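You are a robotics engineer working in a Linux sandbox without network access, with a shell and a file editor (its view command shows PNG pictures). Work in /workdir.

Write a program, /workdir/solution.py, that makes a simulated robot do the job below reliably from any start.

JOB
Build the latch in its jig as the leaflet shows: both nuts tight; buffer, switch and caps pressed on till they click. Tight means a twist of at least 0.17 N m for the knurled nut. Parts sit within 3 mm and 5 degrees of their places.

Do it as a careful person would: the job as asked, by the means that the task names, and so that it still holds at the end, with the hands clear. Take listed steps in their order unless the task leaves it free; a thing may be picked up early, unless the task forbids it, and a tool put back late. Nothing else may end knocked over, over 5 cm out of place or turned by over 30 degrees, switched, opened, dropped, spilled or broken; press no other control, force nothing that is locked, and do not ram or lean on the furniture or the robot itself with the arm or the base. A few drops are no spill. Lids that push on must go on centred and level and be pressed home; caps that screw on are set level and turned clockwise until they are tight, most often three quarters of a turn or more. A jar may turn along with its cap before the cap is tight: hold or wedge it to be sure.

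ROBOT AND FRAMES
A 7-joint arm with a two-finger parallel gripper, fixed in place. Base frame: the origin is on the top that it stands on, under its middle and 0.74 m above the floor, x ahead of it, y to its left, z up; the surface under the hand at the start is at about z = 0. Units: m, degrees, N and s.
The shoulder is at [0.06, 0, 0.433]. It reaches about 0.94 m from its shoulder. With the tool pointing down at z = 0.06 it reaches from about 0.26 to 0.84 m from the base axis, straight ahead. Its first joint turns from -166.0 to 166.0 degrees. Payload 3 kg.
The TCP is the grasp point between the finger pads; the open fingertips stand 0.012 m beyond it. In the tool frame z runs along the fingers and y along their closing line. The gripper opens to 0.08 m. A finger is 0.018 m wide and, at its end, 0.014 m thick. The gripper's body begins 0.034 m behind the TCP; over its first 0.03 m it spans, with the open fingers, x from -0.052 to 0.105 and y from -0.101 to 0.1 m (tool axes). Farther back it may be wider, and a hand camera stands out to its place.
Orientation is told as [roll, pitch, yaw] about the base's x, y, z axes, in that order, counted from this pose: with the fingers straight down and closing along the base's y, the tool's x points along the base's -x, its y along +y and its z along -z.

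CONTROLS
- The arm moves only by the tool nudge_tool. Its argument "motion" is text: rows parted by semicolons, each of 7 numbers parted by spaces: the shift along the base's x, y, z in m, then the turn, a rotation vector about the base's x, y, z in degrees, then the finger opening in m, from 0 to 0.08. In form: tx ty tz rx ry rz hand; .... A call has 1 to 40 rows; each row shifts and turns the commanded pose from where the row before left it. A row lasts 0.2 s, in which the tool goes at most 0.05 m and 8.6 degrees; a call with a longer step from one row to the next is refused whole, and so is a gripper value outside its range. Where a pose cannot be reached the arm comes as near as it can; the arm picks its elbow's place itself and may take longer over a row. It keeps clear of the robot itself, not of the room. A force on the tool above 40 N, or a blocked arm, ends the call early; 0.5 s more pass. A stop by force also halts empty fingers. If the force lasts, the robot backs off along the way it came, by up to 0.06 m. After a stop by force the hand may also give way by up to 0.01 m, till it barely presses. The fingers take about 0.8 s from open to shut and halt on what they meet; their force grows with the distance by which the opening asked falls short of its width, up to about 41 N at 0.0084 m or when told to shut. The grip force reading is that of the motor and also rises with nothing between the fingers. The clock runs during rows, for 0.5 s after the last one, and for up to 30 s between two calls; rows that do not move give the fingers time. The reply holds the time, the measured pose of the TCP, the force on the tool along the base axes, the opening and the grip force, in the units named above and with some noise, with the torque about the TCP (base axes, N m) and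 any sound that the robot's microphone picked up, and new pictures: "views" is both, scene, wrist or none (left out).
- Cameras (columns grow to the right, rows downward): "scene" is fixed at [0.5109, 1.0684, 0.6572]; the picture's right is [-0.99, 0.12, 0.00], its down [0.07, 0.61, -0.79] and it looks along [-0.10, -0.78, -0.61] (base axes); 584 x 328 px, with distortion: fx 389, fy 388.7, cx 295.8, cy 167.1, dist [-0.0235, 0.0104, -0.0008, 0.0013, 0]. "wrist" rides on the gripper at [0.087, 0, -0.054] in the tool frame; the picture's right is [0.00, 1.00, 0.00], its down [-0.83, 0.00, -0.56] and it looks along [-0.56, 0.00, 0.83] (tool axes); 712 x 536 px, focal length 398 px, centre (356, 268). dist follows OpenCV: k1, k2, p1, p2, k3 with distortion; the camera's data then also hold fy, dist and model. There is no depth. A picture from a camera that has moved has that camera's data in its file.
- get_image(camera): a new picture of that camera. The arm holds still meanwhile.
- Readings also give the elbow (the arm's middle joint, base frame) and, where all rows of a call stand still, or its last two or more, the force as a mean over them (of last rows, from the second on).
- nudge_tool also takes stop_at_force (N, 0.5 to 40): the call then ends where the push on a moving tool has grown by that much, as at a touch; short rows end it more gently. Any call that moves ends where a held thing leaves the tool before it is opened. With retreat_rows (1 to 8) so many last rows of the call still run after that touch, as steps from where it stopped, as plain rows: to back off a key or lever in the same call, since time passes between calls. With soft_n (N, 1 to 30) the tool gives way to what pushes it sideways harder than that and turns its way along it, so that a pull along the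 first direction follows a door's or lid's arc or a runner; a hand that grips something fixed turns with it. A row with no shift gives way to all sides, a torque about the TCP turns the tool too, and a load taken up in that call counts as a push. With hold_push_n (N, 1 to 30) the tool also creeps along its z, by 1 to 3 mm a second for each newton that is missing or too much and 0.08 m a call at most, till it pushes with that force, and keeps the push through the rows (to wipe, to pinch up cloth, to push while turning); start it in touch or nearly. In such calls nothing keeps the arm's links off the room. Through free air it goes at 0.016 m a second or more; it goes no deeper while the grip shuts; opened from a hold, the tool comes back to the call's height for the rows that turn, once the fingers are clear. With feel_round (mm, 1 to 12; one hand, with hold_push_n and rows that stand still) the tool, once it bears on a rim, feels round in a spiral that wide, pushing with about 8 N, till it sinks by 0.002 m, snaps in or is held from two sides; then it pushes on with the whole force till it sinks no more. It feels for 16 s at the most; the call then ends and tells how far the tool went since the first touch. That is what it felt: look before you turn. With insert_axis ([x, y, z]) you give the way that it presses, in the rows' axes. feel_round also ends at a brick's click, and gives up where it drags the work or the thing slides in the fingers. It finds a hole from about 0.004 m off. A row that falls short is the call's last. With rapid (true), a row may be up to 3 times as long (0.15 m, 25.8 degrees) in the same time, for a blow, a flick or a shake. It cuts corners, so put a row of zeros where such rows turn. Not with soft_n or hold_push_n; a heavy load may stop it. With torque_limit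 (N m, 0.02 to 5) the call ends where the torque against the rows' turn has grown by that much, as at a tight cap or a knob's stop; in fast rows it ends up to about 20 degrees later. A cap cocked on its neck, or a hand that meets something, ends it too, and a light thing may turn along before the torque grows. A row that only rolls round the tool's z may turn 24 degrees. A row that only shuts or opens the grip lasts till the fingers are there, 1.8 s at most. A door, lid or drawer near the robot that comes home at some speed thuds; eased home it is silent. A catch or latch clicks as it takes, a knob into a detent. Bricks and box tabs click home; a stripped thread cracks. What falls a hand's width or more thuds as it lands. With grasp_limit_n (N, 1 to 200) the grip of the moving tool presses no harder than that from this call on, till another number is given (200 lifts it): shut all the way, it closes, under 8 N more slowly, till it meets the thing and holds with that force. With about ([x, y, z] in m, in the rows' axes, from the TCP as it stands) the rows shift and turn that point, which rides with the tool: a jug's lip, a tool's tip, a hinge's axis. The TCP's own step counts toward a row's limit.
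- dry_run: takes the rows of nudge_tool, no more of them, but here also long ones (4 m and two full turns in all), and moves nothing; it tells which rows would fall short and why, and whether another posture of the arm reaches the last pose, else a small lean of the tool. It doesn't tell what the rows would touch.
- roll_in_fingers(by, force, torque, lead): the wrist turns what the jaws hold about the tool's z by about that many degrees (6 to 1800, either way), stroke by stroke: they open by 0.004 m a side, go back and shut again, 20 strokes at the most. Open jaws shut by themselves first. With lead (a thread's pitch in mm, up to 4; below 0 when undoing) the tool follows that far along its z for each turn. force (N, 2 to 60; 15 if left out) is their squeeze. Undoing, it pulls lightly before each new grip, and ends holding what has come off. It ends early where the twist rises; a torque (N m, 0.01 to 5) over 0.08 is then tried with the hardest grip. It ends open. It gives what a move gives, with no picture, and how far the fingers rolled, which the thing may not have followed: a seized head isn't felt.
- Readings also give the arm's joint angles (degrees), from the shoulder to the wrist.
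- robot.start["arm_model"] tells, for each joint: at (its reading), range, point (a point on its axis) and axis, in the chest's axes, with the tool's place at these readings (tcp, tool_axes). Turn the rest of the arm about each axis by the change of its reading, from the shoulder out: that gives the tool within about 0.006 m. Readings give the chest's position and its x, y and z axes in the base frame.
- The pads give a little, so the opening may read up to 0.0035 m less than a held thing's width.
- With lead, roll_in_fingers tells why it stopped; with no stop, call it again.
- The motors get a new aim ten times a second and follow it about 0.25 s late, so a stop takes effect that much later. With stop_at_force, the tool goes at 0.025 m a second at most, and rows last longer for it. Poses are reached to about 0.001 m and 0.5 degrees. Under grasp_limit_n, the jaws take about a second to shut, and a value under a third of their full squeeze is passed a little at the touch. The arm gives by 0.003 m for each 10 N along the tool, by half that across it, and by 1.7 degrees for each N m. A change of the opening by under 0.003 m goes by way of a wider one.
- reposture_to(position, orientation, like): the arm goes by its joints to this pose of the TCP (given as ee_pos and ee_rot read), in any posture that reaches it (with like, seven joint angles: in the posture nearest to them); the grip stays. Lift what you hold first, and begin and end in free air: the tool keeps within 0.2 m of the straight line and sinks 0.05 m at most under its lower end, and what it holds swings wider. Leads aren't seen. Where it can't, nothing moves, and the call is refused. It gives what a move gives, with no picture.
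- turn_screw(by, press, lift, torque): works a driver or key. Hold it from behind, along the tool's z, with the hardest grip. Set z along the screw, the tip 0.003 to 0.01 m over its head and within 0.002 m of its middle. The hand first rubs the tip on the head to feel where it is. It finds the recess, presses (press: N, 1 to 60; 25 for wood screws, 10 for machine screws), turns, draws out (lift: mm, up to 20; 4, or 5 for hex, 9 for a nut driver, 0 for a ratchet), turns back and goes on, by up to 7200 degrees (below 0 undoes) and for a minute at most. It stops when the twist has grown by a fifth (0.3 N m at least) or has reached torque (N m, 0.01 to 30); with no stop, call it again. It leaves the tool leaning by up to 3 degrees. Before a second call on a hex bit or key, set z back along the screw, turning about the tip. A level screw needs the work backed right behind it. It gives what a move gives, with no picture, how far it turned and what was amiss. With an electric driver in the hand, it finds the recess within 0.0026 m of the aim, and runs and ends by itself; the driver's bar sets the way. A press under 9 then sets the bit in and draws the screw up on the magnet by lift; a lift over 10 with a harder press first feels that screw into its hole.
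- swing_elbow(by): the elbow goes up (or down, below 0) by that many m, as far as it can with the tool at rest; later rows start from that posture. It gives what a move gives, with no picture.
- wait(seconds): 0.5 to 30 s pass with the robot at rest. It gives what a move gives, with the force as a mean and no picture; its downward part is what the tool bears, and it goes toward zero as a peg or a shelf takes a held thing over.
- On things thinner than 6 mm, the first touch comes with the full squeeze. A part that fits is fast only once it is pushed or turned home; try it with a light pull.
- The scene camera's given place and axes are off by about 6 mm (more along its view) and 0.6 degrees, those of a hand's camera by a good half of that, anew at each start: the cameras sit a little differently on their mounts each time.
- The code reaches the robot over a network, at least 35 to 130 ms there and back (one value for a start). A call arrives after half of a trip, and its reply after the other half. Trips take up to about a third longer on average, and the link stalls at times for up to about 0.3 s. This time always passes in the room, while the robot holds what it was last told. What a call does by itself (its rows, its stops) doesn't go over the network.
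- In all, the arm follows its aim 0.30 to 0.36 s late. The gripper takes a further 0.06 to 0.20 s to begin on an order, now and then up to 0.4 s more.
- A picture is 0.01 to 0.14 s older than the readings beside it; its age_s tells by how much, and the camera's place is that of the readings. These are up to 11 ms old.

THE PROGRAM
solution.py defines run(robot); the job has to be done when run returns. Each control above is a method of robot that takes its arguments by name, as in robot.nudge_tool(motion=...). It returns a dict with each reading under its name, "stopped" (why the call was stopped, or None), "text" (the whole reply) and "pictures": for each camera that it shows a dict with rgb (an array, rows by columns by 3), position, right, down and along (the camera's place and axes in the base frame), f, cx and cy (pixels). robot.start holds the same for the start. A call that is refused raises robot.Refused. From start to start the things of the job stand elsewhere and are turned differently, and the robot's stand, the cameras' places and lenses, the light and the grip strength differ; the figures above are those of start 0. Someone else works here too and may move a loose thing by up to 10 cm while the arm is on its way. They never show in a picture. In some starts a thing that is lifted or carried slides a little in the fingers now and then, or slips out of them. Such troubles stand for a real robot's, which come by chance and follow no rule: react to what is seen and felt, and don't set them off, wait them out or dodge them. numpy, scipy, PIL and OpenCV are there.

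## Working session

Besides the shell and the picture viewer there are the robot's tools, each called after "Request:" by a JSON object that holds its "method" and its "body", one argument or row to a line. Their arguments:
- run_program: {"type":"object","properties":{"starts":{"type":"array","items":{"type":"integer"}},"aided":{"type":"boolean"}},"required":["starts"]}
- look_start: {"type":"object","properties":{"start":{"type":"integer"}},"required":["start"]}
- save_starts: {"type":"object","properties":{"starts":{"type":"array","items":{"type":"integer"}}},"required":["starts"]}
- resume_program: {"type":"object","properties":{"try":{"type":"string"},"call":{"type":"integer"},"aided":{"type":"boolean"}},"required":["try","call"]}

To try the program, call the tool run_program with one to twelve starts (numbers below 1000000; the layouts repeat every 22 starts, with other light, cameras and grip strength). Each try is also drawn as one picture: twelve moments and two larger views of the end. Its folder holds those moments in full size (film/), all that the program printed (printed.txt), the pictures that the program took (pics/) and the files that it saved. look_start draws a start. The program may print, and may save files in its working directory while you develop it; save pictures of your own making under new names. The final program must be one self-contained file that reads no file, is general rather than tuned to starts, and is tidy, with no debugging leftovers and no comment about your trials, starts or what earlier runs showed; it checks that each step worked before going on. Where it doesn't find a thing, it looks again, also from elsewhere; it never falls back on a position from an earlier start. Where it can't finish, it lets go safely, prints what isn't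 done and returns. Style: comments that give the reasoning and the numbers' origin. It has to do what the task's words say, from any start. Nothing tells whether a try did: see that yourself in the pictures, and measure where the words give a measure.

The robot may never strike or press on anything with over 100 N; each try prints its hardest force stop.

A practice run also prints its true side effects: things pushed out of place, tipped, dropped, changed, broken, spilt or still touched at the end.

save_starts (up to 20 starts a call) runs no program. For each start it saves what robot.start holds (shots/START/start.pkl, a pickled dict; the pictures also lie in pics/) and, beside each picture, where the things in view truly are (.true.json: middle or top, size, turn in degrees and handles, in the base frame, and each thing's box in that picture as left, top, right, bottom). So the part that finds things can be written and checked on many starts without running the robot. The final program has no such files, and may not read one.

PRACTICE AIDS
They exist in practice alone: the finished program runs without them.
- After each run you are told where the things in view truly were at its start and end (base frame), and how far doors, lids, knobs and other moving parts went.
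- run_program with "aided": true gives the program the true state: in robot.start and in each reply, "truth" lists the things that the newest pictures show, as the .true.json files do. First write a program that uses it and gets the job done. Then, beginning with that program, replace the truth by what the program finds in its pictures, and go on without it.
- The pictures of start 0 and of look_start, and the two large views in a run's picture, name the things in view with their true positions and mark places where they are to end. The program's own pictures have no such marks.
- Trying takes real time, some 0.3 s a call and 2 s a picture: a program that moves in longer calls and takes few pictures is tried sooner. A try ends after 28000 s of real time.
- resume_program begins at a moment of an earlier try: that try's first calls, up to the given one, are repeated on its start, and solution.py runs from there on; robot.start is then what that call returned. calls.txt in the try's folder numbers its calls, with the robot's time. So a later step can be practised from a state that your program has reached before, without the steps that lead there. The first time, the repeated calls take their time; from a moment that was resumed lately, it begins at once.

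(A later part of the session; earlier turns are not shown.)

```bash
cd /workdir; cat src/a_geom.py src/b_shape.py src/c_kit.py
```

```text
import itertools
import math

import cv2
import numpy as np
from scipy.spatial.transform import Rotation

# Lengths are millimetres and angles degrees throughout; only the calls to the robot use metres.
# A pose is a 4 x 4 matrix. Heights count from the bench, which touch puts 0.4 mm over the base's origin.
ORIGIN = np.array([0.0, 0.0, 0.4])


def pose(x=0.0, y=0.0, z=0.0, yaw=0.0):
    c, s = math.cos(math.radians(yaw)), math.sin(math.radians(yaw))
    return np.array([[c, -s, 0, x], [s, c, 0, y], [0, 0, 1, z], [0, 0, 0, 1.0]])


def screw(shift=(0, 0, 0), turn=(0, 0, 0)):
    """The pose with this origin and this rotation vector."""
    T = np.eye(4)
    T[:3, :3] = cv2.Rodrigues(np.radians(np.asarray(turn, float)))[0]
    T[:3, 3] = shift
    return T


def inv(T):
    U = np.eye(4)
    U[:3, :3] = T[:3, :3].T
    U[:3, 3] = -T[:3, :3].T @ T[:3, 3]
    return U


def apply(T, points):
    return np.asarray(points, float) @ T[:3, :3].T + T[:3, 3]


def shifted(T, x=0.0, y=0.0, z=0.0):
    return pose(x, y, z) @ T


def turn_between(A, B):
    """Rotation vector, in the outer frame's axes, that turns pose A into pose B."""
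    return Rotation.from_matrix(B[:3, :3] @ A[:3, :3].T).as_rotvec(degrees=True)


def yaw_of(T):
    return math.degrees(math.atan2(T[1, 0] - T[0, 1], T[0, 0] + T[1, 1]))


def lean_of(T):
    return math.degrees(math.acos(np.clip(T[2, 2], -1, 1)))


def wrap(angle, period=360.0):
    return (angle + period / 2) % period - period / 2


def unit(v):
    v = np.asarray(v, float)
    return v / (np.linalg.norm(v, axis=-1, keepdims=True) + 1e-12)


def heading(angle):
    return np.array([math.cos(math.radians(angle)), math.sin(math.radians(angle)), 0.0])


def arc(x, y, r, start, end, n):
    a = np.radians(np.linspace(start, end, n))
    return list(zip(x + r * np.cos(a), y + r * np.sin(a)))


def hole(x, y, r):
    return arc(x, y, r, 360, 15, 24)


def rectangle(x0, y0, x1, y1):
    return [(x0, y0), (x1, y0), (x1, y1), (x0, y1)]
# ---------------------------------------------------------------------------------------------
# Shapes
# ---------------------------------------------------------------------------------------------

def edge_rows(points, tangent, normal_a, normal_b):
    """Edge samples: place, direction and the normals of the two faces that meet there."""
    return np.hstack([np.broadcast_to(np.asarray(v, float), points.shape)
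                      for v in (points, tangent, normal_a, normal_b)])


class Prism:
    """An outline (counter-clockwise) with holes (clockwise), drawn up from z0 to z1."""

    def __init__(self, z0, z1, *loops):
        self.z0, self.z1 = z0, z1
        self.loops = [np.array(loop, float) for loop in loops]

    def edges(self, step):
        rows = []
        for loop in self.loops:
            sides = np.roll(loop, -1, 0) - loop
            along = np.c_[unit(sides), np.zeros(len(loop))]
            out = np.cross(along, (0, 0, 1))
            for i, (corner, side) in enumerate(zip(loop, sides)):
                n = max(1, round(np.linalg.norm(side) / step))
                xy = corner + side * (np.arange(n)[:, None] + 0.5) / n
                rows.append(edge_rows(np.c_[xy, np.full(n, self.z1)], along[i], (0, 0, 1), out[i]))
                rows.append(edge_rows(np.c_[xy, np.full(n, self.z0)], along[i], (0, 0, -1), out[i]))
                z = np.arange(self.z0 + step, self.z1 - step / 2, step)
                if len(z) and along[i - 1] @ out[i] > 0:
                    rows.append(edge_rows(np.c_[np.tile(corner, (len(z), 1)), z], (0, 0, 1), out[i - 1], out[i]))
        return np.vstack(rows)

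    def faces(self):
        """Lists of loops that together cover the solid in any picture."""
        tops = [np.c_[loop, np.full(len(loop), self.z1)] for loop in self.loops]
        faces = [tops]
        for top in tops:
            foot = top - (0, 0, self.z1 - self.z0)
            faces += [[quad] for quad in np.stack([top, np.roll(top, 1, 0), np.roll(foot, 1, 0), foot], 1)]
        return faces

    def height(self, x, y):
        inside = np.zeros(x.shape, bool)
        for loop in self.loops:
            for (ax, ay), (bx, by) in zip(loop, np.roll(loop, -1, 0)):
                if ay != by:
                    inside ^= ((ay > y) != (by > y)) & (x < ax + (y - ay) * (bx - ax) / (by - ay))
        return inside * self.z1


class Turned:
    """A profile of (radius, z), from the foot's rim upward and then inward, spun about a vertical axis."""

    def __init__(self, x, y, *profile):
        self.centre = np.array([x, y, 0.0])
        self.profile = np.array(profile, float)

    def ring(self, n, phase=0.0):
        a = (np.arange(n) + phase) * 2 * np.pi / n
        return np.c_[np.cos(a), np.sin(a), np.zeros(n)]

    def edges(self, step):
        up = np.array([0, 0, 1.0])
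        runs = unit(np.diff(self.profile, axis=0))
        normals = [(0, -1)] + [(dz, -dr) for dr, dz in runs] + [(0, -1)]
        rows = []
        for (r, z), a, b in zip(self.profile, normals, normals[1:]):
            if r > 0:
                out = self.ring(max(12, round(2 * np.pi * r / step)))
                rows.append(edge_rows(self.centre + r * out + z * up, np.cross(up, out),
                                      a[0] * out + a[1] * up, b[0] * out + b[1] * up))
        out, before, after = self.ring(36), self.ring(36, -0.5), self.ring(36, 0.5)
        for (r0, z0), (r1, z1), (dr, dz) in zip(self.profile, self.profile[1:], runs):
            n = int((z1 - z0) / step)
            for s in (np.arange(n) + 0.5) / max(n, 1):
                rows.append(edge_rows(self.centre + (r0 + s * (r1 - r0)) * out + (z0 + s * (z1 - z0)) * up,
                                      dr * out + dz * up, dz * before - dr * up, dz * after - dr * up))
        return np.vstack(rows)

    def faces(self):
        rings = [self.centre + r * self.ring(16) + (0, 0, z) for r, z in self.profile]
        return [[quad] for a, b in zip(rings, rings[1:])
                for quad in np.stack([a, np.roll(a, 1, 0), np.roll(b, 1, 0), b], 1)]

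    def height(self, x, y):
        r = np.hypot(x - self.centre[0], y - self.centre[1])
        top = np.zeros(r.shape)
        for (r0, z0), (r1, z1) in zip(self.profile, self.profile[1:]):
            if r1 < r0:
                top = np.maximum(top, ((r <= r0) & (r >= r1)) * (z0 + (r - r0) * (z1 - z0) / (r1 - r0)))
        return top


class Shape:
    """A rigid thing with its foot at z = 0: edges to fit, faces to draw, a height map to hide and hit things."""
    CELL = 0.25

    def __init__(self, *solids, step=1.0, marks=(), creases=True):
        self.solids = solids
        rows = np.vstack([solid.edges(step) for solid in solids + tuple(marks)])
        self.points, self.tangent, self.normal_a, self.normal_b = np.hsplit(rows, 4)
        self.sharp = ((self.normal_a * self.normal_b).sum(1) < 0.75) & creases
        self.low, self.high = self.points.min(0), self.points.max(0)
        self.middle = (self.low + self.high) / 2
        self.radius = np.linalg.norm((self.points - self.middle)[:, :2], axis=1).max()
        self.corner = self.low[:2] - 1
        x, y = np.meshgrid(*[np.arange(a, b + 1, self.CELL) for a, b in zip(self.corner, self.high)])
        self.top = np.max([solid.height(x, y) for solid in solids], axis=0).astype(np.float32)
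        self.area = (self.top > 0).sum() * self.CELL ** 2
        # Points on the edges and the tops, to keep the hand away from.
        tops = np.dstack([x, y, self.top])[::16, ::16].reshape(-1, 3)
        skin = np.vstack([self.points, tops[tops[:, 2] > 0]])
        self.skin = skin[np.unique(np.rint(skin / (1, 1, 3)), axis=0, return_index=True)[1]]
        faces = [face for solid in solids for face in solid.faces()]
        self.vertices = np.vstack([loop for face in faces for loop in face])
        ends = iter(np.cumsum([len(loop) for face in faces for loop in face]))
        self.faces = [[slice(end - len(loop), end) for loop, end in zip(face, ends)] for face in faces]

    def contains(self, points):
        ij = np.rint((points[..., :2] - self.corner) / self.CELL).astype(int)
        i = np.clip(ij[..., 0], 0, self.top.shape[1] - 1)
        j = np.clip(ij[..., 1], 0, self.top.shape[0] - 1)
        return (points[..., 2] > 0) & (points[..., 2] < self.top[j, i])

    def hides(self, points, eye):
        """Which of these points (own frame) the shape hides from the eye."""
        way = unit(eye - points)
        way[np.abs(way) < 1e-6] = 1e-6
        a, b = (self.low - points) / way, (self.high - points) / way
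        enter, leave = np.maximum(np.minimum(a, b).max(1), 0), np.maximum(a, b).min(1)
        hidden = np.zeros(len(points), bool)
        k = np.flatnonzero(leave > enter)
        if len(k):
            t = enter[k, None] + (leave - enter)[k, None] * np.linspace(0, 1, 40)
            hidden[k] = self.contains(points[k, None] + way[k, None] * t[..., None]).any(1)
        return hidden

    def seen_edges(self, eye):
        """Indices of the edge samples that show from the eye (own frame), and which are outlines."""
        sight = eye - self.points
        a, b = (self.normal_a * sight).sum(1) > 0, (self.normal_b * sight).sum(1) > 0
        k = np.flatnonzero((a != b) | (a & self.sharp))
        # Lift the samples off the surface so that the height map's cells do not hide them.
        lifted = self.points[k] + 0.45 * unit(self.normal_a[k] + self.normal_b[k]) + 0.3 * unit(sight[k])
        k = k[~self.hides(lifted, eye)]
        return k, (a != b)[k]
# ---------------------------------------------------------------------------------------------
# The kit. Sizes are measured from calibrated close views of the parts and by touch, to about 0.2 mm.
# The jig's frame is the leaflet's "from above" picture: x to the right, y away from the label,
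# origin on the bench under the jig's middle. A part's own frame is parallel to it when assembled.
# ---------------------------------------------------------------------------------------------

DECK = 20.0                                    # top of the jig
SHEET = 3.0                                    # thickness of both plates and of the lever
DOWELS = [(-45, 19), (57, 15)]                 # locate the back plate on the jig
STRIKER = (-4, -12)
STUDS = [(-61, 9), (60, -13)]
PIVOTS = [(-28, 2), (30, 6)]
BUFFER_PIN = (-4, 17)
SWITCH_PINS = [(-62, -17), (-50, -17)]
PAWL_PIN = (-13, -16)                          # from the pawl's pivot
LEVER_ANGLE = 50.9                             # the line from the pawl's pin through its pivot
LABEL = (-45, -50.15, 45, -37.15)


def pin(x, y, r, z0, z1, chamfer):
    return Turned(x, y, (r, z0), (r, z1 - chamfer), (r - chamfer, z1), (0, z1))


def tube(r, bore, height):
    """Its edges are rounded, so its outlines lie a little inside the true ends."""
    return Turned(0, 0, (r, 0.2), (r, height - 0.3), (bore, height - 0.3), (bore, 0.2))


def along_lever(points):
    return [tuple(p[:2]) for p in apply(pose(yaw=LEVER_ANGLE), [(x, y, 0) for x, y in points])]


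PLATE = (arc(66.8, -22.8, 6, -90, 0, 4) + arc(66.8, 22.8, 6, 0, 90, 4) + arc(-66.8, 22.8, 6, 90, 180, 4)
         + arc(-66.8, -22.8, 6, 180, 270, 4) + [(-15.8, -28.8), (-10.8, -20.8)] + arc(*STRIKER, 6.8, 180, 0, 9)
         + [(2.8, -20.8), (7.8, -28.8)])
CLAW = [(-13.5, -0.2), (-11.6, -9.1), (-2.9, -18.6), (6.3, -25.8), (16.2, -28.8), (35.9, -28.6), (37.7, -25.9),
        (37.9, -20.2), (22.1, -20.2), (18.9, -18.1), (17.5, -13.8), (18.7, -9.9), (21.7, -7.7), (33.0, -7.2),
        (34.6, -5.2), (32.0, 0.8), (17.9, 5.8), (8.8, 11.9), (0.0, 13.8), (-8.8, 9.7)]
PAWL = arc(0, 0, 11.75, 0, 160, 10) + [(-18.1, -13.3), (-26.7, -13.3), (-26.9, -16.6), (-21.9, -21.8),
                                       (-11.2, -21.7), (8.9, -8.1), (15.9, -9.7), (17.7, -4.0)]
LEVER = along_lever(arc(-20.6, 0, 6.2, 98, 262, 9) + arc(0, 0, 9.2, 262, 273, 2)
                    + arc(40.1, 0, 6.9, 273, 447, 9) + arc(0, 0, 9.2, 87, 98, 2))

# The jig's edges are rounded, so only its outlines count, and those lie 0.3 mm inside the block.
JIG = Shape(Prism(0.3, DECK - 0.3, rectangle(-104.5, -51.55, 104.5, 51.55)), pin(*STRIKER, 4.95, DECK, 37, 1.7),
            *[pin(*p, 3.95, DECK, 29, 1.7) for p in DOWELS],
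            marks=[Prism(DECK + 0.35, DECK + 0.4, rectangle(*LABEL))], step=1.5, creases=False)

# The leaflet is an A3 card (420 mm wide) that leans back on a prop; its frame lies in the middle
# of its lower edge, with y towards the prop.
LEAFLET_WIDTH, LEAFLET_HEIGHT, LEAFLET_LEAN, LEAFLET_DEPTH = 420.0, 268.0, 25.0, 195.0


class Grip:
    """Where the pads take a part, in its own frame."""

    def __init__(self, x, y, angle, width, tip, early=0.0, aside=0.0):
        self.place = np.array([x, y, 0.0])
        self.angle = angle       # of the closing line; None on something round
        self.width = width
        self.tip = tip           # height of the fingertips over the part's foot
        self.early = early       # how far above its seat it may be let go if the fingers lack room
        self.aside = aside       # how far from the pads' middle it is held


class Kind:
    def __init__(self, name, count, colour, period, shape, grips, spare_grips=(), dark=None):
        self.name, self.count, self.colour, self.shape = name, count, colour, shape
        self.dark = dark                       # tells the two plates apart, which share an outline
        self.period = period                   # degrees after which it looks the same; 0 if round
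        self.grips = list(grips)               # leave room for the fingers in the latch
        self.spare_grips = list(spare_grips)   # only for moving it to a better spot on the bench


BACK = Kind("back plate", 1, "grey", 360, Shape(
    Prism(0, SHEET, PLATE, *[hole(*p, 4.75) for p in DOWELS]), Prism(SHEET, 20.8, rectangle(-35.7, 26.3, 45.6, 28.8)),
    *[pin(*p, 2.9, SHEET, 37.2, 1.0) for p in STUDS],
    pin(*PIVOTS[0], 2.95, SHEET, 34.3, 1.2), pin(*PIVOTS[1], 2.95, SHEET, 37.2, 1.2),
    *[pin(*p, 2.4, SHEET, 10.8, 0.6) for p in SWITCH_PINS + [BUFFER_PIN]], step=1.3),
    [Grip(12, 27.55, 90, SHEET, 5)],
    [Grip(*p, None, 6, 15) for p in PIVOTS], dark=True)
SWITCH = Kind("sensor switch", 1, "blue", 180, Shape(
    Prism(0.1, 15.9, rectangle(-11.8, -6.3, 11.8, 6.3)),
    *[Prism(15.9, 18.7, rectangle(x - 2, -0.4, x + 2, 0.4)) for x in (-7, 0, 7)], step=0.7),
    [Grip(0, 0, 0, 24, 3)], [Grip(0, 0, 90, 12.6, 3)])
# At the buffer's place a finger only just fits between the plate's wall and the left pivot, off centre.
BUFFER = Kind("rubber buffer", 1, "red", 0,
              Shape(Turned(0, 0, (6.95, 0.3), (6.95, 12.6), (5.45, 15.1), (0, 15.1)), step=0.7),
              [Grip(0, 0, None, 14, 6.5, aside=side) for side in (1.6, -1.6)])
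BUSH = Kind("flanged bush", 2, "brass", 0, Shape(
    Turned(0, 0, (9.9, 0), (9.9, 1.4), (6.45, 1.4), (6.45, 18.6), (5.6, 19.5), (3.3, 19.5), (3.3, 0)), step=0.7),
    [Grip(0, 0, None, 13, 8, early=8)])
# Only the claw's long diagonal leaves room for the fingers, and one of them then stands over a dowel:
# the claw is let go just above its seat, by when it is well on its bush and round the striker.
FORK = Kind("forked claw", 1, "grey", 360, Shape(Prism(0, 8.8, CLAW, hole(0, 0, 7.05))),
            [Grip(13.7, -9.2, 141, 58.8, 2, early=6)], [Grip(13, -10, 65, 34.6, 2), Grip(10.6, -3, 174, 48.4, 2)])
CATCH = Kind("pawl", 1, "brass", 360, Shape(Prism(0, 8.8, PAWL, hole(0, 0, 7.05)), pin(*PAWL_PIN, 2.45, 8.8, 27, 1.1)),
             [Grip(*PAWL_PIN, None, 5, 14)])
SPRING = Kind("coil spring", 2, "brass", 0, Shape(tube(9.45, 7.1, 8.8), step=0.7), [Grip(0, 0, None, 19, 2, early=5)])
SLEEVE = Kind("spacer sleeve", 2, "grey", 0, Shape(tube(7, 3.3, 19.8), step=0.7), [Grip(0, 0, None, 14, 9)])
COVER = Kind("cover plate", 1, "grey", 360, Shape(
    Prism(0, SHEET, PLATE, *[hole(*p, 3.95) for p in STUDS + PIVOTS], hole(*np.add(PIVOTS[1], PAWL_PIN), 5.85)),
    Prism(SHEET, 20, rectangle(-22, 26.5, 17.8, 28.8)), step=1.3),
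    [Grip(-2, 27.65, 90, SHEET, 5)], [Grip(-2, 27.65, 0, 40, 5)], dark=False)
# A nut is held by its upper half, so that the turning fingers pass over the left pivot.
NUT = Kind("knurled nut", 2, "grey", 0, Shape(
    Turned(0, 0, (8, 0), (8, 5), (12, 5), (12, 14.9), (3.5, 14.9), (3.5, 0)), step=0.8),
    [Grip(0, 0, None, 24, 9)])
RELEASE = Kind("release lever", 1, "red", 360, Shape(
    Prism(0, SHEET, LEVER, hole(0, 0, 3.85), hole(*PAWL_PIN, 3.4)),
    Prism(SHEET, 20.5, along_lever(rectangle(29.6, -1.3, 44.4, 1.3)))),
    [Grip(*along_lever([(37, 0)])[0], LEVER_ANGLE + 90, SHEET, 5)],
    [Grip(*along_lever([(37, 0)])[0], LEVER_ANGLE, 15, 5)])
CAP = Kind("push cap", 2, "orange", 0,
           Shape(Turned(0, 0, (7.95, 0.3), (7.95, 11.5), (5.9, 14.5), (0, 14.5)), step=0.7), [Grip(0, 0, None, 16, 4)])
KINDS = [BACK, SWITCH, BUFFER, BUSH, FORK, CATCH, SPRING, SLEEVE, COVER, NUT, RELEASE, CAP]
```

```bash
cd /workdir; cat src/d_hand.py src/e_view.py src/f_find.py
```

```text
# ---------------------------------------------------------------------------------------------
# The hand, as boxes in the tool frame (z along the fingers). The fingers and the first 30 mm of
# the body follow the data sheet; the rest is measured from scene pictures.
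# ---------------------------------------------------------------------------------------------

FINGERTIP = 12.0          # how far the fingertips stand beyond the TCP
WIDEST = 80.0
DOWN = np.diag([-1.0, 1.0, -1.0, 1.0])      # the tool at roll, pitch and yaw 0
BODY = [((-22, -101, -60), (22, 101, -34)), ((-28, -101, -113), (28, 101, -60)),
        ((-52, -18, -83), (-28, 18, -44)),                                  # electronics box
        ((74, -15, -86), (110, 15, -47)), ((28, -12, -104), (84, 12, -68)),     # camera and its arm
        ((-48, -48, -260), (48, 48, -113)), ((-25, -94, -155), (25, 0, -113))]  # flange and guiding grip
# A finger is a tip block and a bar that slants outward from it: (inner y, outer y, upper z, lower z).
FINGER = [(0, 14.3, -6, FINGERTIP), (8, 18, -11, -6), (11, 21.5, -17, -11), (14, 26, -24, -17), (18, 30, -34, -24)]


def finger_boxes(opening):
    w = opening / 2
    return np.array([((-9, min(side * (w + a), side * (w + b)), top), (9, max(side * (w + a), side * (w + b)), bottom))
                     for a, b, top, bottom in FINGER for side in (1, -1)])


def hand_boxes(opening):
    return np.vstack([finger_boxes(opening), BODY])


def corners_of(box):
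    return np.array([(x, y, z) for x in box[:, 0] for y in box[:, 1] for z in box[:, 2]])


def behind_boxes(points, eye, boxes):
    """Which points any of these boxes (same frame) hides from the eye."""
    way = eye - points
    way[np.abs(way) < 1e-6] = 1e-6
    t = (boxes[:, :, None] - points) / way
    return (np.maximum(t.min(1).max(2), 0) < np.minimum(t.max(1).min(2), 1)).any(0)
# ---------------------------------------------------------------------------------------------
# Pictures
# ---------------------------------------------------------------------------------------------

# Colours as (log R/G, log B/G) less the green bench's, which takes out the light and the camera's
# cast. They are the medians of the kit's parts under many lights; black counts as grey.
PALETTE = [("bench", 0.0, 0.0), ("grey", 0.19, 0.16), ("grey", 0.26, 0.05), ("brass", 0.31, -0.35),
           ("brass", 0.40, -0.75), ("orange", 0.90, -0.60), ("red", 1.0, 0.03), ("blue", -0.19, 0.62)]


def camera_pose(picture):
    T = np.eye(4)
    T[:3, :3] = Rotation.from_matrix(np.array([picture[k] for k in ("right", "down", "along")]).T).as_matrix()
    T[:3, 3] = np.asarray(picture["position"]) * 1000 - ORIGIN
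    return T


class Thing:
    """A part at a pose, with how well it matched the picture (0 to 1) and how closely it was seen (pixels a mm)."""

    def __init__(self, kind, at, score=1.0, detail=0.0):
        self.kind, self.at, self.score, self.detail = kind, at, score, detail

    @property
    def middle(self):
        return apply(self.at, self.kind.shape.middle)

    @property
    def trust(self):
        return self.score * min(self.detail, 2.0) ** 0.5

    @property
    def certain(self):
        return self.score > 0.62 and self.detail > 0.85

    def overlaps(self, other):
        small, large = sorted((self, other), key=lambda thing: thing.kind.shape.radius)
        local = apply(inv(large.at), small.middle)
        spots = np.vstack([large.kind.shape.skin, large.kind.shape.middle])
        return np.linalg.norm((spots - local)[:, :2], axis=1).min() < 6

    def matches(self, other):
        """Whether this is the same place, within the error of a distant view."""
        turn = wrap(yaw_of(inv(self.at) @ other.at), self.kind.period) if self.kind.period else 0
        return np.linalg.norm(self.middle - other.middle) < 4 and abs(turn) < 6


class View:
    """A picture and the pinhole camera that took it; for the wrist camera also the hand's pose and opening."""

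    def __init__(self, picture, camera, tool=None, opening=WIDEST):
        self.camera, self.tool, self.opening = camera, tool, opening
        self.f, self.centre = picture["f"], np.array([picture["cx"], picture["cy"]])
        self.rgb = np.ascontiguousarray(picture["rgb"])
        if picture.get("dist") is not None:
            pinhole = np.array([[self.f, 0, self.centre[0]], [0, self.f, self.centre[1]], [0, 0, 1]])
            lens = pinhole.copy()
            lens[1, 1] = picture.get("fy", self.f)
            self.rgb = cv2.undistort(self.rgb, lens, np.asarray(picture["dist"], float), None, pinhole)
        self.size = np.array(self.rgb.shape[1::-1])
        self.smooth = cv2.GaussianBlur(self.rgb.astype(np.float32), (0, 0), 0.7)
        self.blind = np.zeros(self.rgb.shape[:2], np.uint8)      # pixels that say nothing about the bench
        if tool is not None:
            for box in finger_boxes(opening):
                self.mask(apply(tool, corners_of(box + [[-1.5], [1.5]])))
        self.colours, self.light = {}, None

    @property
    def eye(self):
        return self.camera[:3, 3]

    def project(self, points):
        local = apply(inv(self.camera), points)
        return local[..., :2] / np.maximum(local[..., 2:], 5) * self.f + self.centre

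    def scale(self, point):
        """Pixels to the millimetre at this point."""
        return self.f / max((point - self.eye) @ self.camera[:3, 2], 5)

    def inside(self, pixels, border=3):
        return ((pixels > border) & (pixels < self.size - 1 - border)).all(-1)

    def on_level(self, pixels, z):
        """Where these pixels' rays meet the level z."""
        pixels = np.asarray(pixels, float)
        ray = np.concatenate([(pixels - self.centre) / self.f, np.ones_like(pixels[..., :1])], -1)
        ray = ray @ self.camera[:3, :3].T
        return self.eye + ray * (z - self.eye[2]) / np.minimum(ray[..., 2:], -0.02)

    def sample(self, image, pixels, mode=cv2.INTER_LINEAR):
        return cv2.remap(image, pixels.astype(np.float32), None, mode, borderMode=cv2.BORDER_REPLICATE)

    def mask(self, corners):
        """Blinds the view where the convex body with these corners shows."""
        local = apply(inv(self.camera), corners)
        front, back = local[local[:, 2] > 10], local[local[:, 2] <= 10]
        cuts = [a + (b - a) * (a[2] - 10) / (a[2] - b[2]) for a in front for b in back]
        if len(front):
            pixels = self.project(apply(self.camera, np.vstack([front] + cuts)))
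            cv2.fillConvexPoly(self.blind, cv2.convexHull(np.rint(pixels).astype(np.int32)), 1)

    def silhouette(self, shape, at, corner=(0, 0), size=None, zoom=1.0):
        """The pixels that a thing covers, in a window of the picture (by default the whole)."""
        pixels = (self.project(apply(at, shape.vertices)) - corner + 0.5) * zoom - 0.5
        pixels = np.rint(np.clip(pixels, -1e4, 1e4) * 8).astype(np.int32)
        image = np.zeros(tuple(self.size if size is None else size)[::-1], np.uint8)
        for face in shape.faces:
            cv2.fillPoly(image, [pixels[loop] for loop in face], 1, cv2.LINE_8, 3)
        return image

    def sort_colours(self, bench=None):
        """Sorts the pixels into the palette's colours. Returns the bench's colour, which is taken
        from the picture itself unless that shows too little of it."""
        logs = np.log(cv2.GaussianBlur(self.smooth, (0, 0), 0.5) + 4)
        tint = np.dstack([logs[..., 0] - logs[..., 1], logs[..., 2] - logs[..., 1], logs.mean(2)])
        green = tint[::3, ::3][self.blind[::3, ::3] == 0]
        if bench is None:
            green = green[(green[:, :2].sum(1) < -0.2) & (green[:, 0] < -0.04) & (green[:, 0] > -0.5)]
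        else:
            green = green[np.linalg.norm(green[:, :2] - bench[:2], axis=1) < 0.1]
        if len(green) > 2000 or bench is None:
            bench = np.median(green, axis=0) if len(green) else np.zeros(3)
        tint -= bench.astype(np.float32)
        nearest = np.argmin([(tint[..., 0] - u) ** 2 + (tint[..., 1] - v) ** 2 for _, u, v in PALETTE], axis=0)
        for name in {name for name, _, _ in PALETTE}:
            self.colours[name] = np.isin(nearest, [i for i, entry in enumerate(PALETTE) if entry[0] == name])
        self.light = tint[..., 2]
        return bench

    def edges_of(self, shape, at, screens):
        """Points and directions of the thing's edges that show, and which of them are outlines."""
        k, outline = shape.seen_edges(apply(inv(at), self.eye))
        points = apply(at, shape.points[k])
        seen = self.inside(self.project(points))
        if self.tool is not None:
            back = inv(self.tool)
            seen &= ~behind_boxes(apply(back, points), apply(back, self.eye), finger_boxes(self.opening))
        for other_shape, other_at in screens:
            back = inv(other_at)
            seen[seen] = ~other_shape.hides(apply(back, points[seen] + 0.8 * unit(self.eye - points[seen])),
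                                            apply(back, self.eye))
        return k[seen], outline[seen]

    def edge_offsets(self, pixels, normals, reach):
        """Distance along each normal to the steepest change of colour within reach, and its steepness."""
        steps = np.arange(-reach - 1, reach + 1.01, 0.5)
        profile = self.sample(self.smooth, pixels[:, None] + normals[:, None] * steps[:, None])
        slope, steps = np.linalg.norm(profile[:, 2:] - profile[:, :-2], axis=2), steps[1:-1]
        k = np.argmax((slope * np.exp(-0.5 * (steps / reach) ** 2))[:, 1:-1], axis=1) + 1
        a, b, c = (slope[np.arange(len(k)), k + d] for d in (-1, 0, 1))
        return steps[k] + 0.5 * np.clip(0.5 * (a - c) / np.minimum(a - 2 * b + c, -1e-6), -1, 1), b


class Fit:
    """Moves a shape until its edges lie on the edges in the views (robust Gauss-Newton).

    slack is how far it may be expected to shift (mm) and turn (degrees) along the axes of `frame`;
    with mount_slack the camera's place on the hand is estimated along with it. Afterwards `at` is
    the pose and `support` the share of the visible outline that has an edge within a pixel."""
    STEEP = 5.0       # grey levels a pixel: above the cameras' grain

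    def __init__(self, views, shape, at, slack, frame=None, reaches=(6, 4, 2.5, 2, 2), screens=(), mount_slack=None):
        frame = pose(*apply(at, shape.middle)) if frame is None else frame
        local, cameras = inv(frame) @ at, [view.camera for view in views]
        prior = 1 / np.square(np.r_[slack, [0] * 6 if mount_slack is None else mount_slack] + 1e-4)
        state = np.zeros(12)
        self.at, self.mount, self.support, self.count = at, np.eye(4), 0.0, 0
        for reach in reaches:
            found = [self.measure(view, shape, frame, state, reach, screens) for view in views]
            slopes, offsets, steep, outline = (np.concatenate(column) for column in zip(*found))
            if steep.sum() < 8:
                self.support = 0.0
                return
            self.support, self.count = np.mean((steep & (np.abs(offsets) < 1))[outline]), outline.sum()
            slopes, offsets, step = slopes[steep], offsets[steep], np.zeros(12)
            for _ in range(4):
                # Neighbouring samples share their errors, hence the low weight of each.
                weight = 0.5 / (1 + ((offsets - slopes @ step) / max(0.4, reach / 3)) ** 2)
                step = np.linalg.solve(slopes.T @ (slopes * weight[:, None]) + np.diag(prior),
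                                       slopes.T @ (offsets * weight) - prior * state)
            state += step
            self.at = frame @ screw(state[:3], state[3:6]) @ local
            self.mount = screw(state[6:9], state[9:])
            for view, camera in zip(views, cameras):
                view.camera = camera @ self.mount

    def measure(self, view, shape, frame, state, reach, screens):
        k, outline = view.edges_of(shape, self.at, screens)
        if not len(k):
            return np.zeros((0, 12)), np.zeros(0), np.zeros(0, bool), np.zeros(0, bool)
        points = apply(self.at, shape.points[k])
        pixels = view.project(points)
        along = unit(view.project(points + 0.1 * shape.tangent[k] @ self.at[:3, :3].T) - pixels)
        normals = along[:, ::-1] * (1, -1)
        offsets, steepness = view.edge_offsets(pixels, normals, reach)
        seen = apply(inv(view.camera), points)
        gain = np.c_[normals, -(normals * seen[:, :2]).sum(1) / seen[:, 2]] * view.f / seen[:, 2:]
        framed = gain @ view.camera[:3, :3].T @ frame[:3, :3]
        lever = apply(inv(frame), points) - state[:3]
        slopes = np.hstack([framed, np.radians(np.cross(lever, framed)), -gain, -np.radians(np.cross(seen, gain))])
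        return slopes, offsets, steepness > self.STEEP, outline
# ---------------------------------------------------------------------------------------------
# Finding things
# ---------------------------------------------------------------------------------------------

FLAT = (10, 10, 0, 0, 0, 20)        # slack of a thing that stands on the bench
RIM = 3.0                           # width of the band round a silhouette that should be of another colour


def window(image, corner, size):
    shift = np.array([[1, 0, -corner[0]], [0, 1, -corner[1]]], float)
    return cv2.warpAffine(image.astype(np.float32), shift, tuple(int(n) for n in size), flags=cv2.INTER_NEAREST)


def rim_of(body, width):
    return cv2.dilate(body, cv2.getStructuringElement(cv2.MORPH_ELLIPSE, (2 * width + 1,) * 2)) - body


def agreement(view, shape, at, colour):
    """The share of a thing's silhouette that has this colour less the share of the rim round it that
    has it too, not counting blind pixels; and the share of the silhouette that is in sight."""
    width = max(2, round(RIM * view.scale(apply(at, shape.middle))))
    pixels = np.clip(view.project(apply(at, shape.vertices)), -view.size, 2 * view.size)
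    corner = np.floor(pixels.min(0)).astype(int) - width - 1
    size = np.ceil(pixels.max(0)).astype(int) + width + 2 - corner
    body = view.silhouette(shape, at, corner, size)
    seen, colour = window(1 - view.blind, corner, size), window(colour, corner, size)
    inner, outer = body * seen, rim_of(body, width) * seen
    return ((colour * inner).sum() / max(inner.sum(), 1) - (colour * outer).sum() / max(outer.sum(), 1),
            inner.sum() / max(body.sum(), 1))


def share_of(view, thing, colour):
    """The share of a thing's silhouette that has this colour, and the share that is in sight."""
    if not view.inside(view.project(thing.middle)) or view.scale(thing.middle) < 0.7:
        return 0.0, 0.0
    body = view.silhouette(thing.kind.shape, thing.at)
    seen = body > view.blind
    return (colour[seen].mean() if seen.any() else 0.0), seen.sum() / max(body.sum(), 1)


def find_jig(view):
    """The jig by its yellow label, or None. The label tells which side is the front."""
    best, best_score = None, 0.5
    _, labels = cv2.connectedComponents(view.colours["brass"].astype(np.uint8))
    for i in np.flatnonzero(np.bincount(labels.ravel())[1:] > 20) + 1:
        points = view.on_level(np.argwhere(labels == i)[:, ::-1], DECK)[:, :2]
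        middle = points.mean(0)
        spread, axes = np.linalg.eigh(np.cov(points.T))
        width, length = np.sqrt(12 * np.abs(spread))
        if not (60 < length < 120 and width < 35 and 250 < np.linalg.norm(middle) < 850):
            continue
        for way in (axes[:, 1], -axes[:, 1]):
            at = pose(*middle, 0, math.degrees(math.atan2(way[1], way[0]))) @ pose(0, -(LABEL[1] + LABEL[3]) / 2)
            scale = view.scale(at[:3, 3])
            at = Fit([view], JIG, at, FLAT, reaches=[max(2, round(r * scale)) for r in (10, 8, 5, 3, 2, 1)]).at
            score = agreement(view, JIG, at, view.colours["grey"] | view.colours["brass"])[0]
            if score > best_score:
                best, best_score = at, score
    return best


def find_leaflet(view, jig):
    """The leaflet behind the jig, or None: in a plan of the bench its lower edge is a line as long
    as the card, with pale paper behind it and bench before it and beyond its ends."""
    cell, half = 2.0, int(LEAFLET_WIDTH / 4)
    x, y = np.meshgrid(np.arange(-500, 500, cell), np.arange(60, 400, cell))
    paper = (view.light > 0.15) & ~view.colours["bench"]
    contrast = (paper.astype(np.float32) - view.colours["bench"]) * (view.blind == 0)
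    pattern = -np.ones((6, 2 * half + 24), np.float32)
    pattern[3:, 12:-12] = 1
    best, best_score = None, 0.55
    for yaw in np.arange(-24, 24.1, 1.0):
        frame = jig @ pose(yaw=yaw)
        pixels = view.project(apply(frame, np.dstack([x, y, 0 * x])))
        plan = view.sample(contrast, pixels) * view.inside(pixels)
        _, score, _, (i, j) = cv2.minMaxLoc(cv2.matchTemplate(plan.astype(np.float32), pattern, cv2.TM_CCORR))
        if score / pattern.size > best_score:
            best, best_score = frame @ pose(x[j, i] + (half + 11.5) * cell, y[j, i] + 2.5 * cell), score / pattern.size
    return best


def settle(view, kind, at, coarse=2.5, least_in_sight=0.5):
    """Fits a thing that stands within about `coarse` mm of this pose, and scores it by colour and edges."""
    scale = view.scale(apply(at, kind.shape.middle))
    reaches = [max(1.5, round(r * scale)) for r in (coarse, 0.7 * coarse, 0.4 * coarse, 0.5, 0.5)]
    fit = Fit([view], kind.shape, at, FLAT[:5] + (FLAT[5] if kind.period else 0,), reaches=reaches)
    colour, in_sight = agreement(view, kind.shape, fit.at, view.colours[kind.colour])
    if in_sight < least_in_sight:
        return Thing(kind, fit.at, 0.0)
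    score = (2 * colour + fit.support) / 3
    if kind.dark is not None:
        # Glare may lighten most of the black plate, but its darkest fifth stays far below the bench.
        light = view.light[view.silhouette(kind.shape, fit.at) > view.blind]
        score -= 0.15 * (len(light) == 0 or (np.percentile(light, 20) < -0.35) != kind.dark)
    return Thing(kind, fit.at, score, scale * in_sight ** 2)


def match_silhouette(view, kind, blob, corner, size):
    """Poses at which a kind's silhouette covers this blob well and leaves a rim free round it."""
    shape = kind.shape
    place = view.on_level(corner + size / 2, shape.middle[2])
    scale = view.scale(place)
    zoom = min(1.0, 22 / (shape.radius * scale))
    half = np.full(2, round((math.hypot(shape.radius, shape.middle[2]) * 1.3 + RIM) * scale))
    spare = half + 2
    seen, colour = (cv2.resize(window(image, corner - spare, size + 2 * spare), None, fx=zoom, fy=zoom,
                               interpolation=cv2.INTER_AREA) for image in (1 - view.blind, blob))
    origin = view.project(place) - half
    best = []
    for yaw in np.arange(0, max(kind.period, 1), 7.5):
        at = pose(*place[:2], 0, yaw) @ pose(*-shape.middle[:2])
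        body = view.silhouette(shape, at, origin, np.rint(2 * half * zoom).astype(int), zoom)
        rim = rim_of(body, max(1, round(RIM * scale * zoom)))
        # A blind pixel counts as half a match.
        weights = body / np.float32(body.sum() + 1) - rim / np.float32(rim.sum() + 1)
        scores = cv2.matchTemplate(colour + 0.5 * (1 - seen), weights.astype(np.float32), cv2.TM_CCORR)
        for _ in range(1 if kind.period else 2):
            _, score, _, peak = cv2.minMaxLoc(scores)
            middle = view.on_level(corner - spare + np.array(peak) / zoom + half, shape.middle[2])
            best.append((score, shifted(at, *(middle - place))))
            cv2.circle(scores, peak, round(1.4 * shape.radius * scale * zoom), -1, -1)
    best.sort(key=lambda entry: -entry[0])
    # The runner-up is tried as well: for a plate, that is the one turned about the other way.
    other = [entry for entry in best[1:] if not kind.period or abs(wrap(yaw_of(inv(best[0][1]) @ entry[1]), kind.period)) > 40]
    return [at for score, at in best[:1] + other[:1] if score > 0.3]


def find_things(view, kinds):
    """The things of these kinds that stand on the open bench in a view."""
    candidates = []
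    for colour in sorted({kind.colour for kind in kinds}):
        mask = cv2.morphologyEx((view.colours[colour] & (view.blind == 0)).astype(np.uint8), cv2.MORPH_OPEN, np.ones((2, 2)))
        count, _, boxes, middles = cv2.connectedComponentsWithStats(cv2.dilate(mask, np.ones((3, 3))))
        for i in range(1, count):
            scale = view.scale(view.on_level(middles[i], 5))
            extent, area = np.linalg.norm(boxes[i, 2:4]) / scale, boxes[i, 4] / scale ** 2
            for kind in kinds:
                if (kind.colour == colour and scale > 0.7 and extent > 1.2 * kind.shape.radius
                        and area > 0.3 * kind.shape.area):
                    candidates += [settle(view, kind, at) for at in
                                   match_silhouette(view, kind, view.colours[colour] & (view.blind == 0), boxes[i, :2], boxes[i, 2:4])]
    found, taken = [], np.zeros_like(view.blind)
    # Where two explanations overlap the better wins, and the larger if they are about as good.
    for thing in sorted(candidates, key=lambda thing: -thing.score - 0.002 * thing.kind.shape.radius):
        body = view.silhouette(thing.kind.shape, thing.at)
        if thing.score > 0.5 and (body & taken).sum() < 0.4 * body.sum():
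            found.append(thing)
            taken |= body
    return found
```

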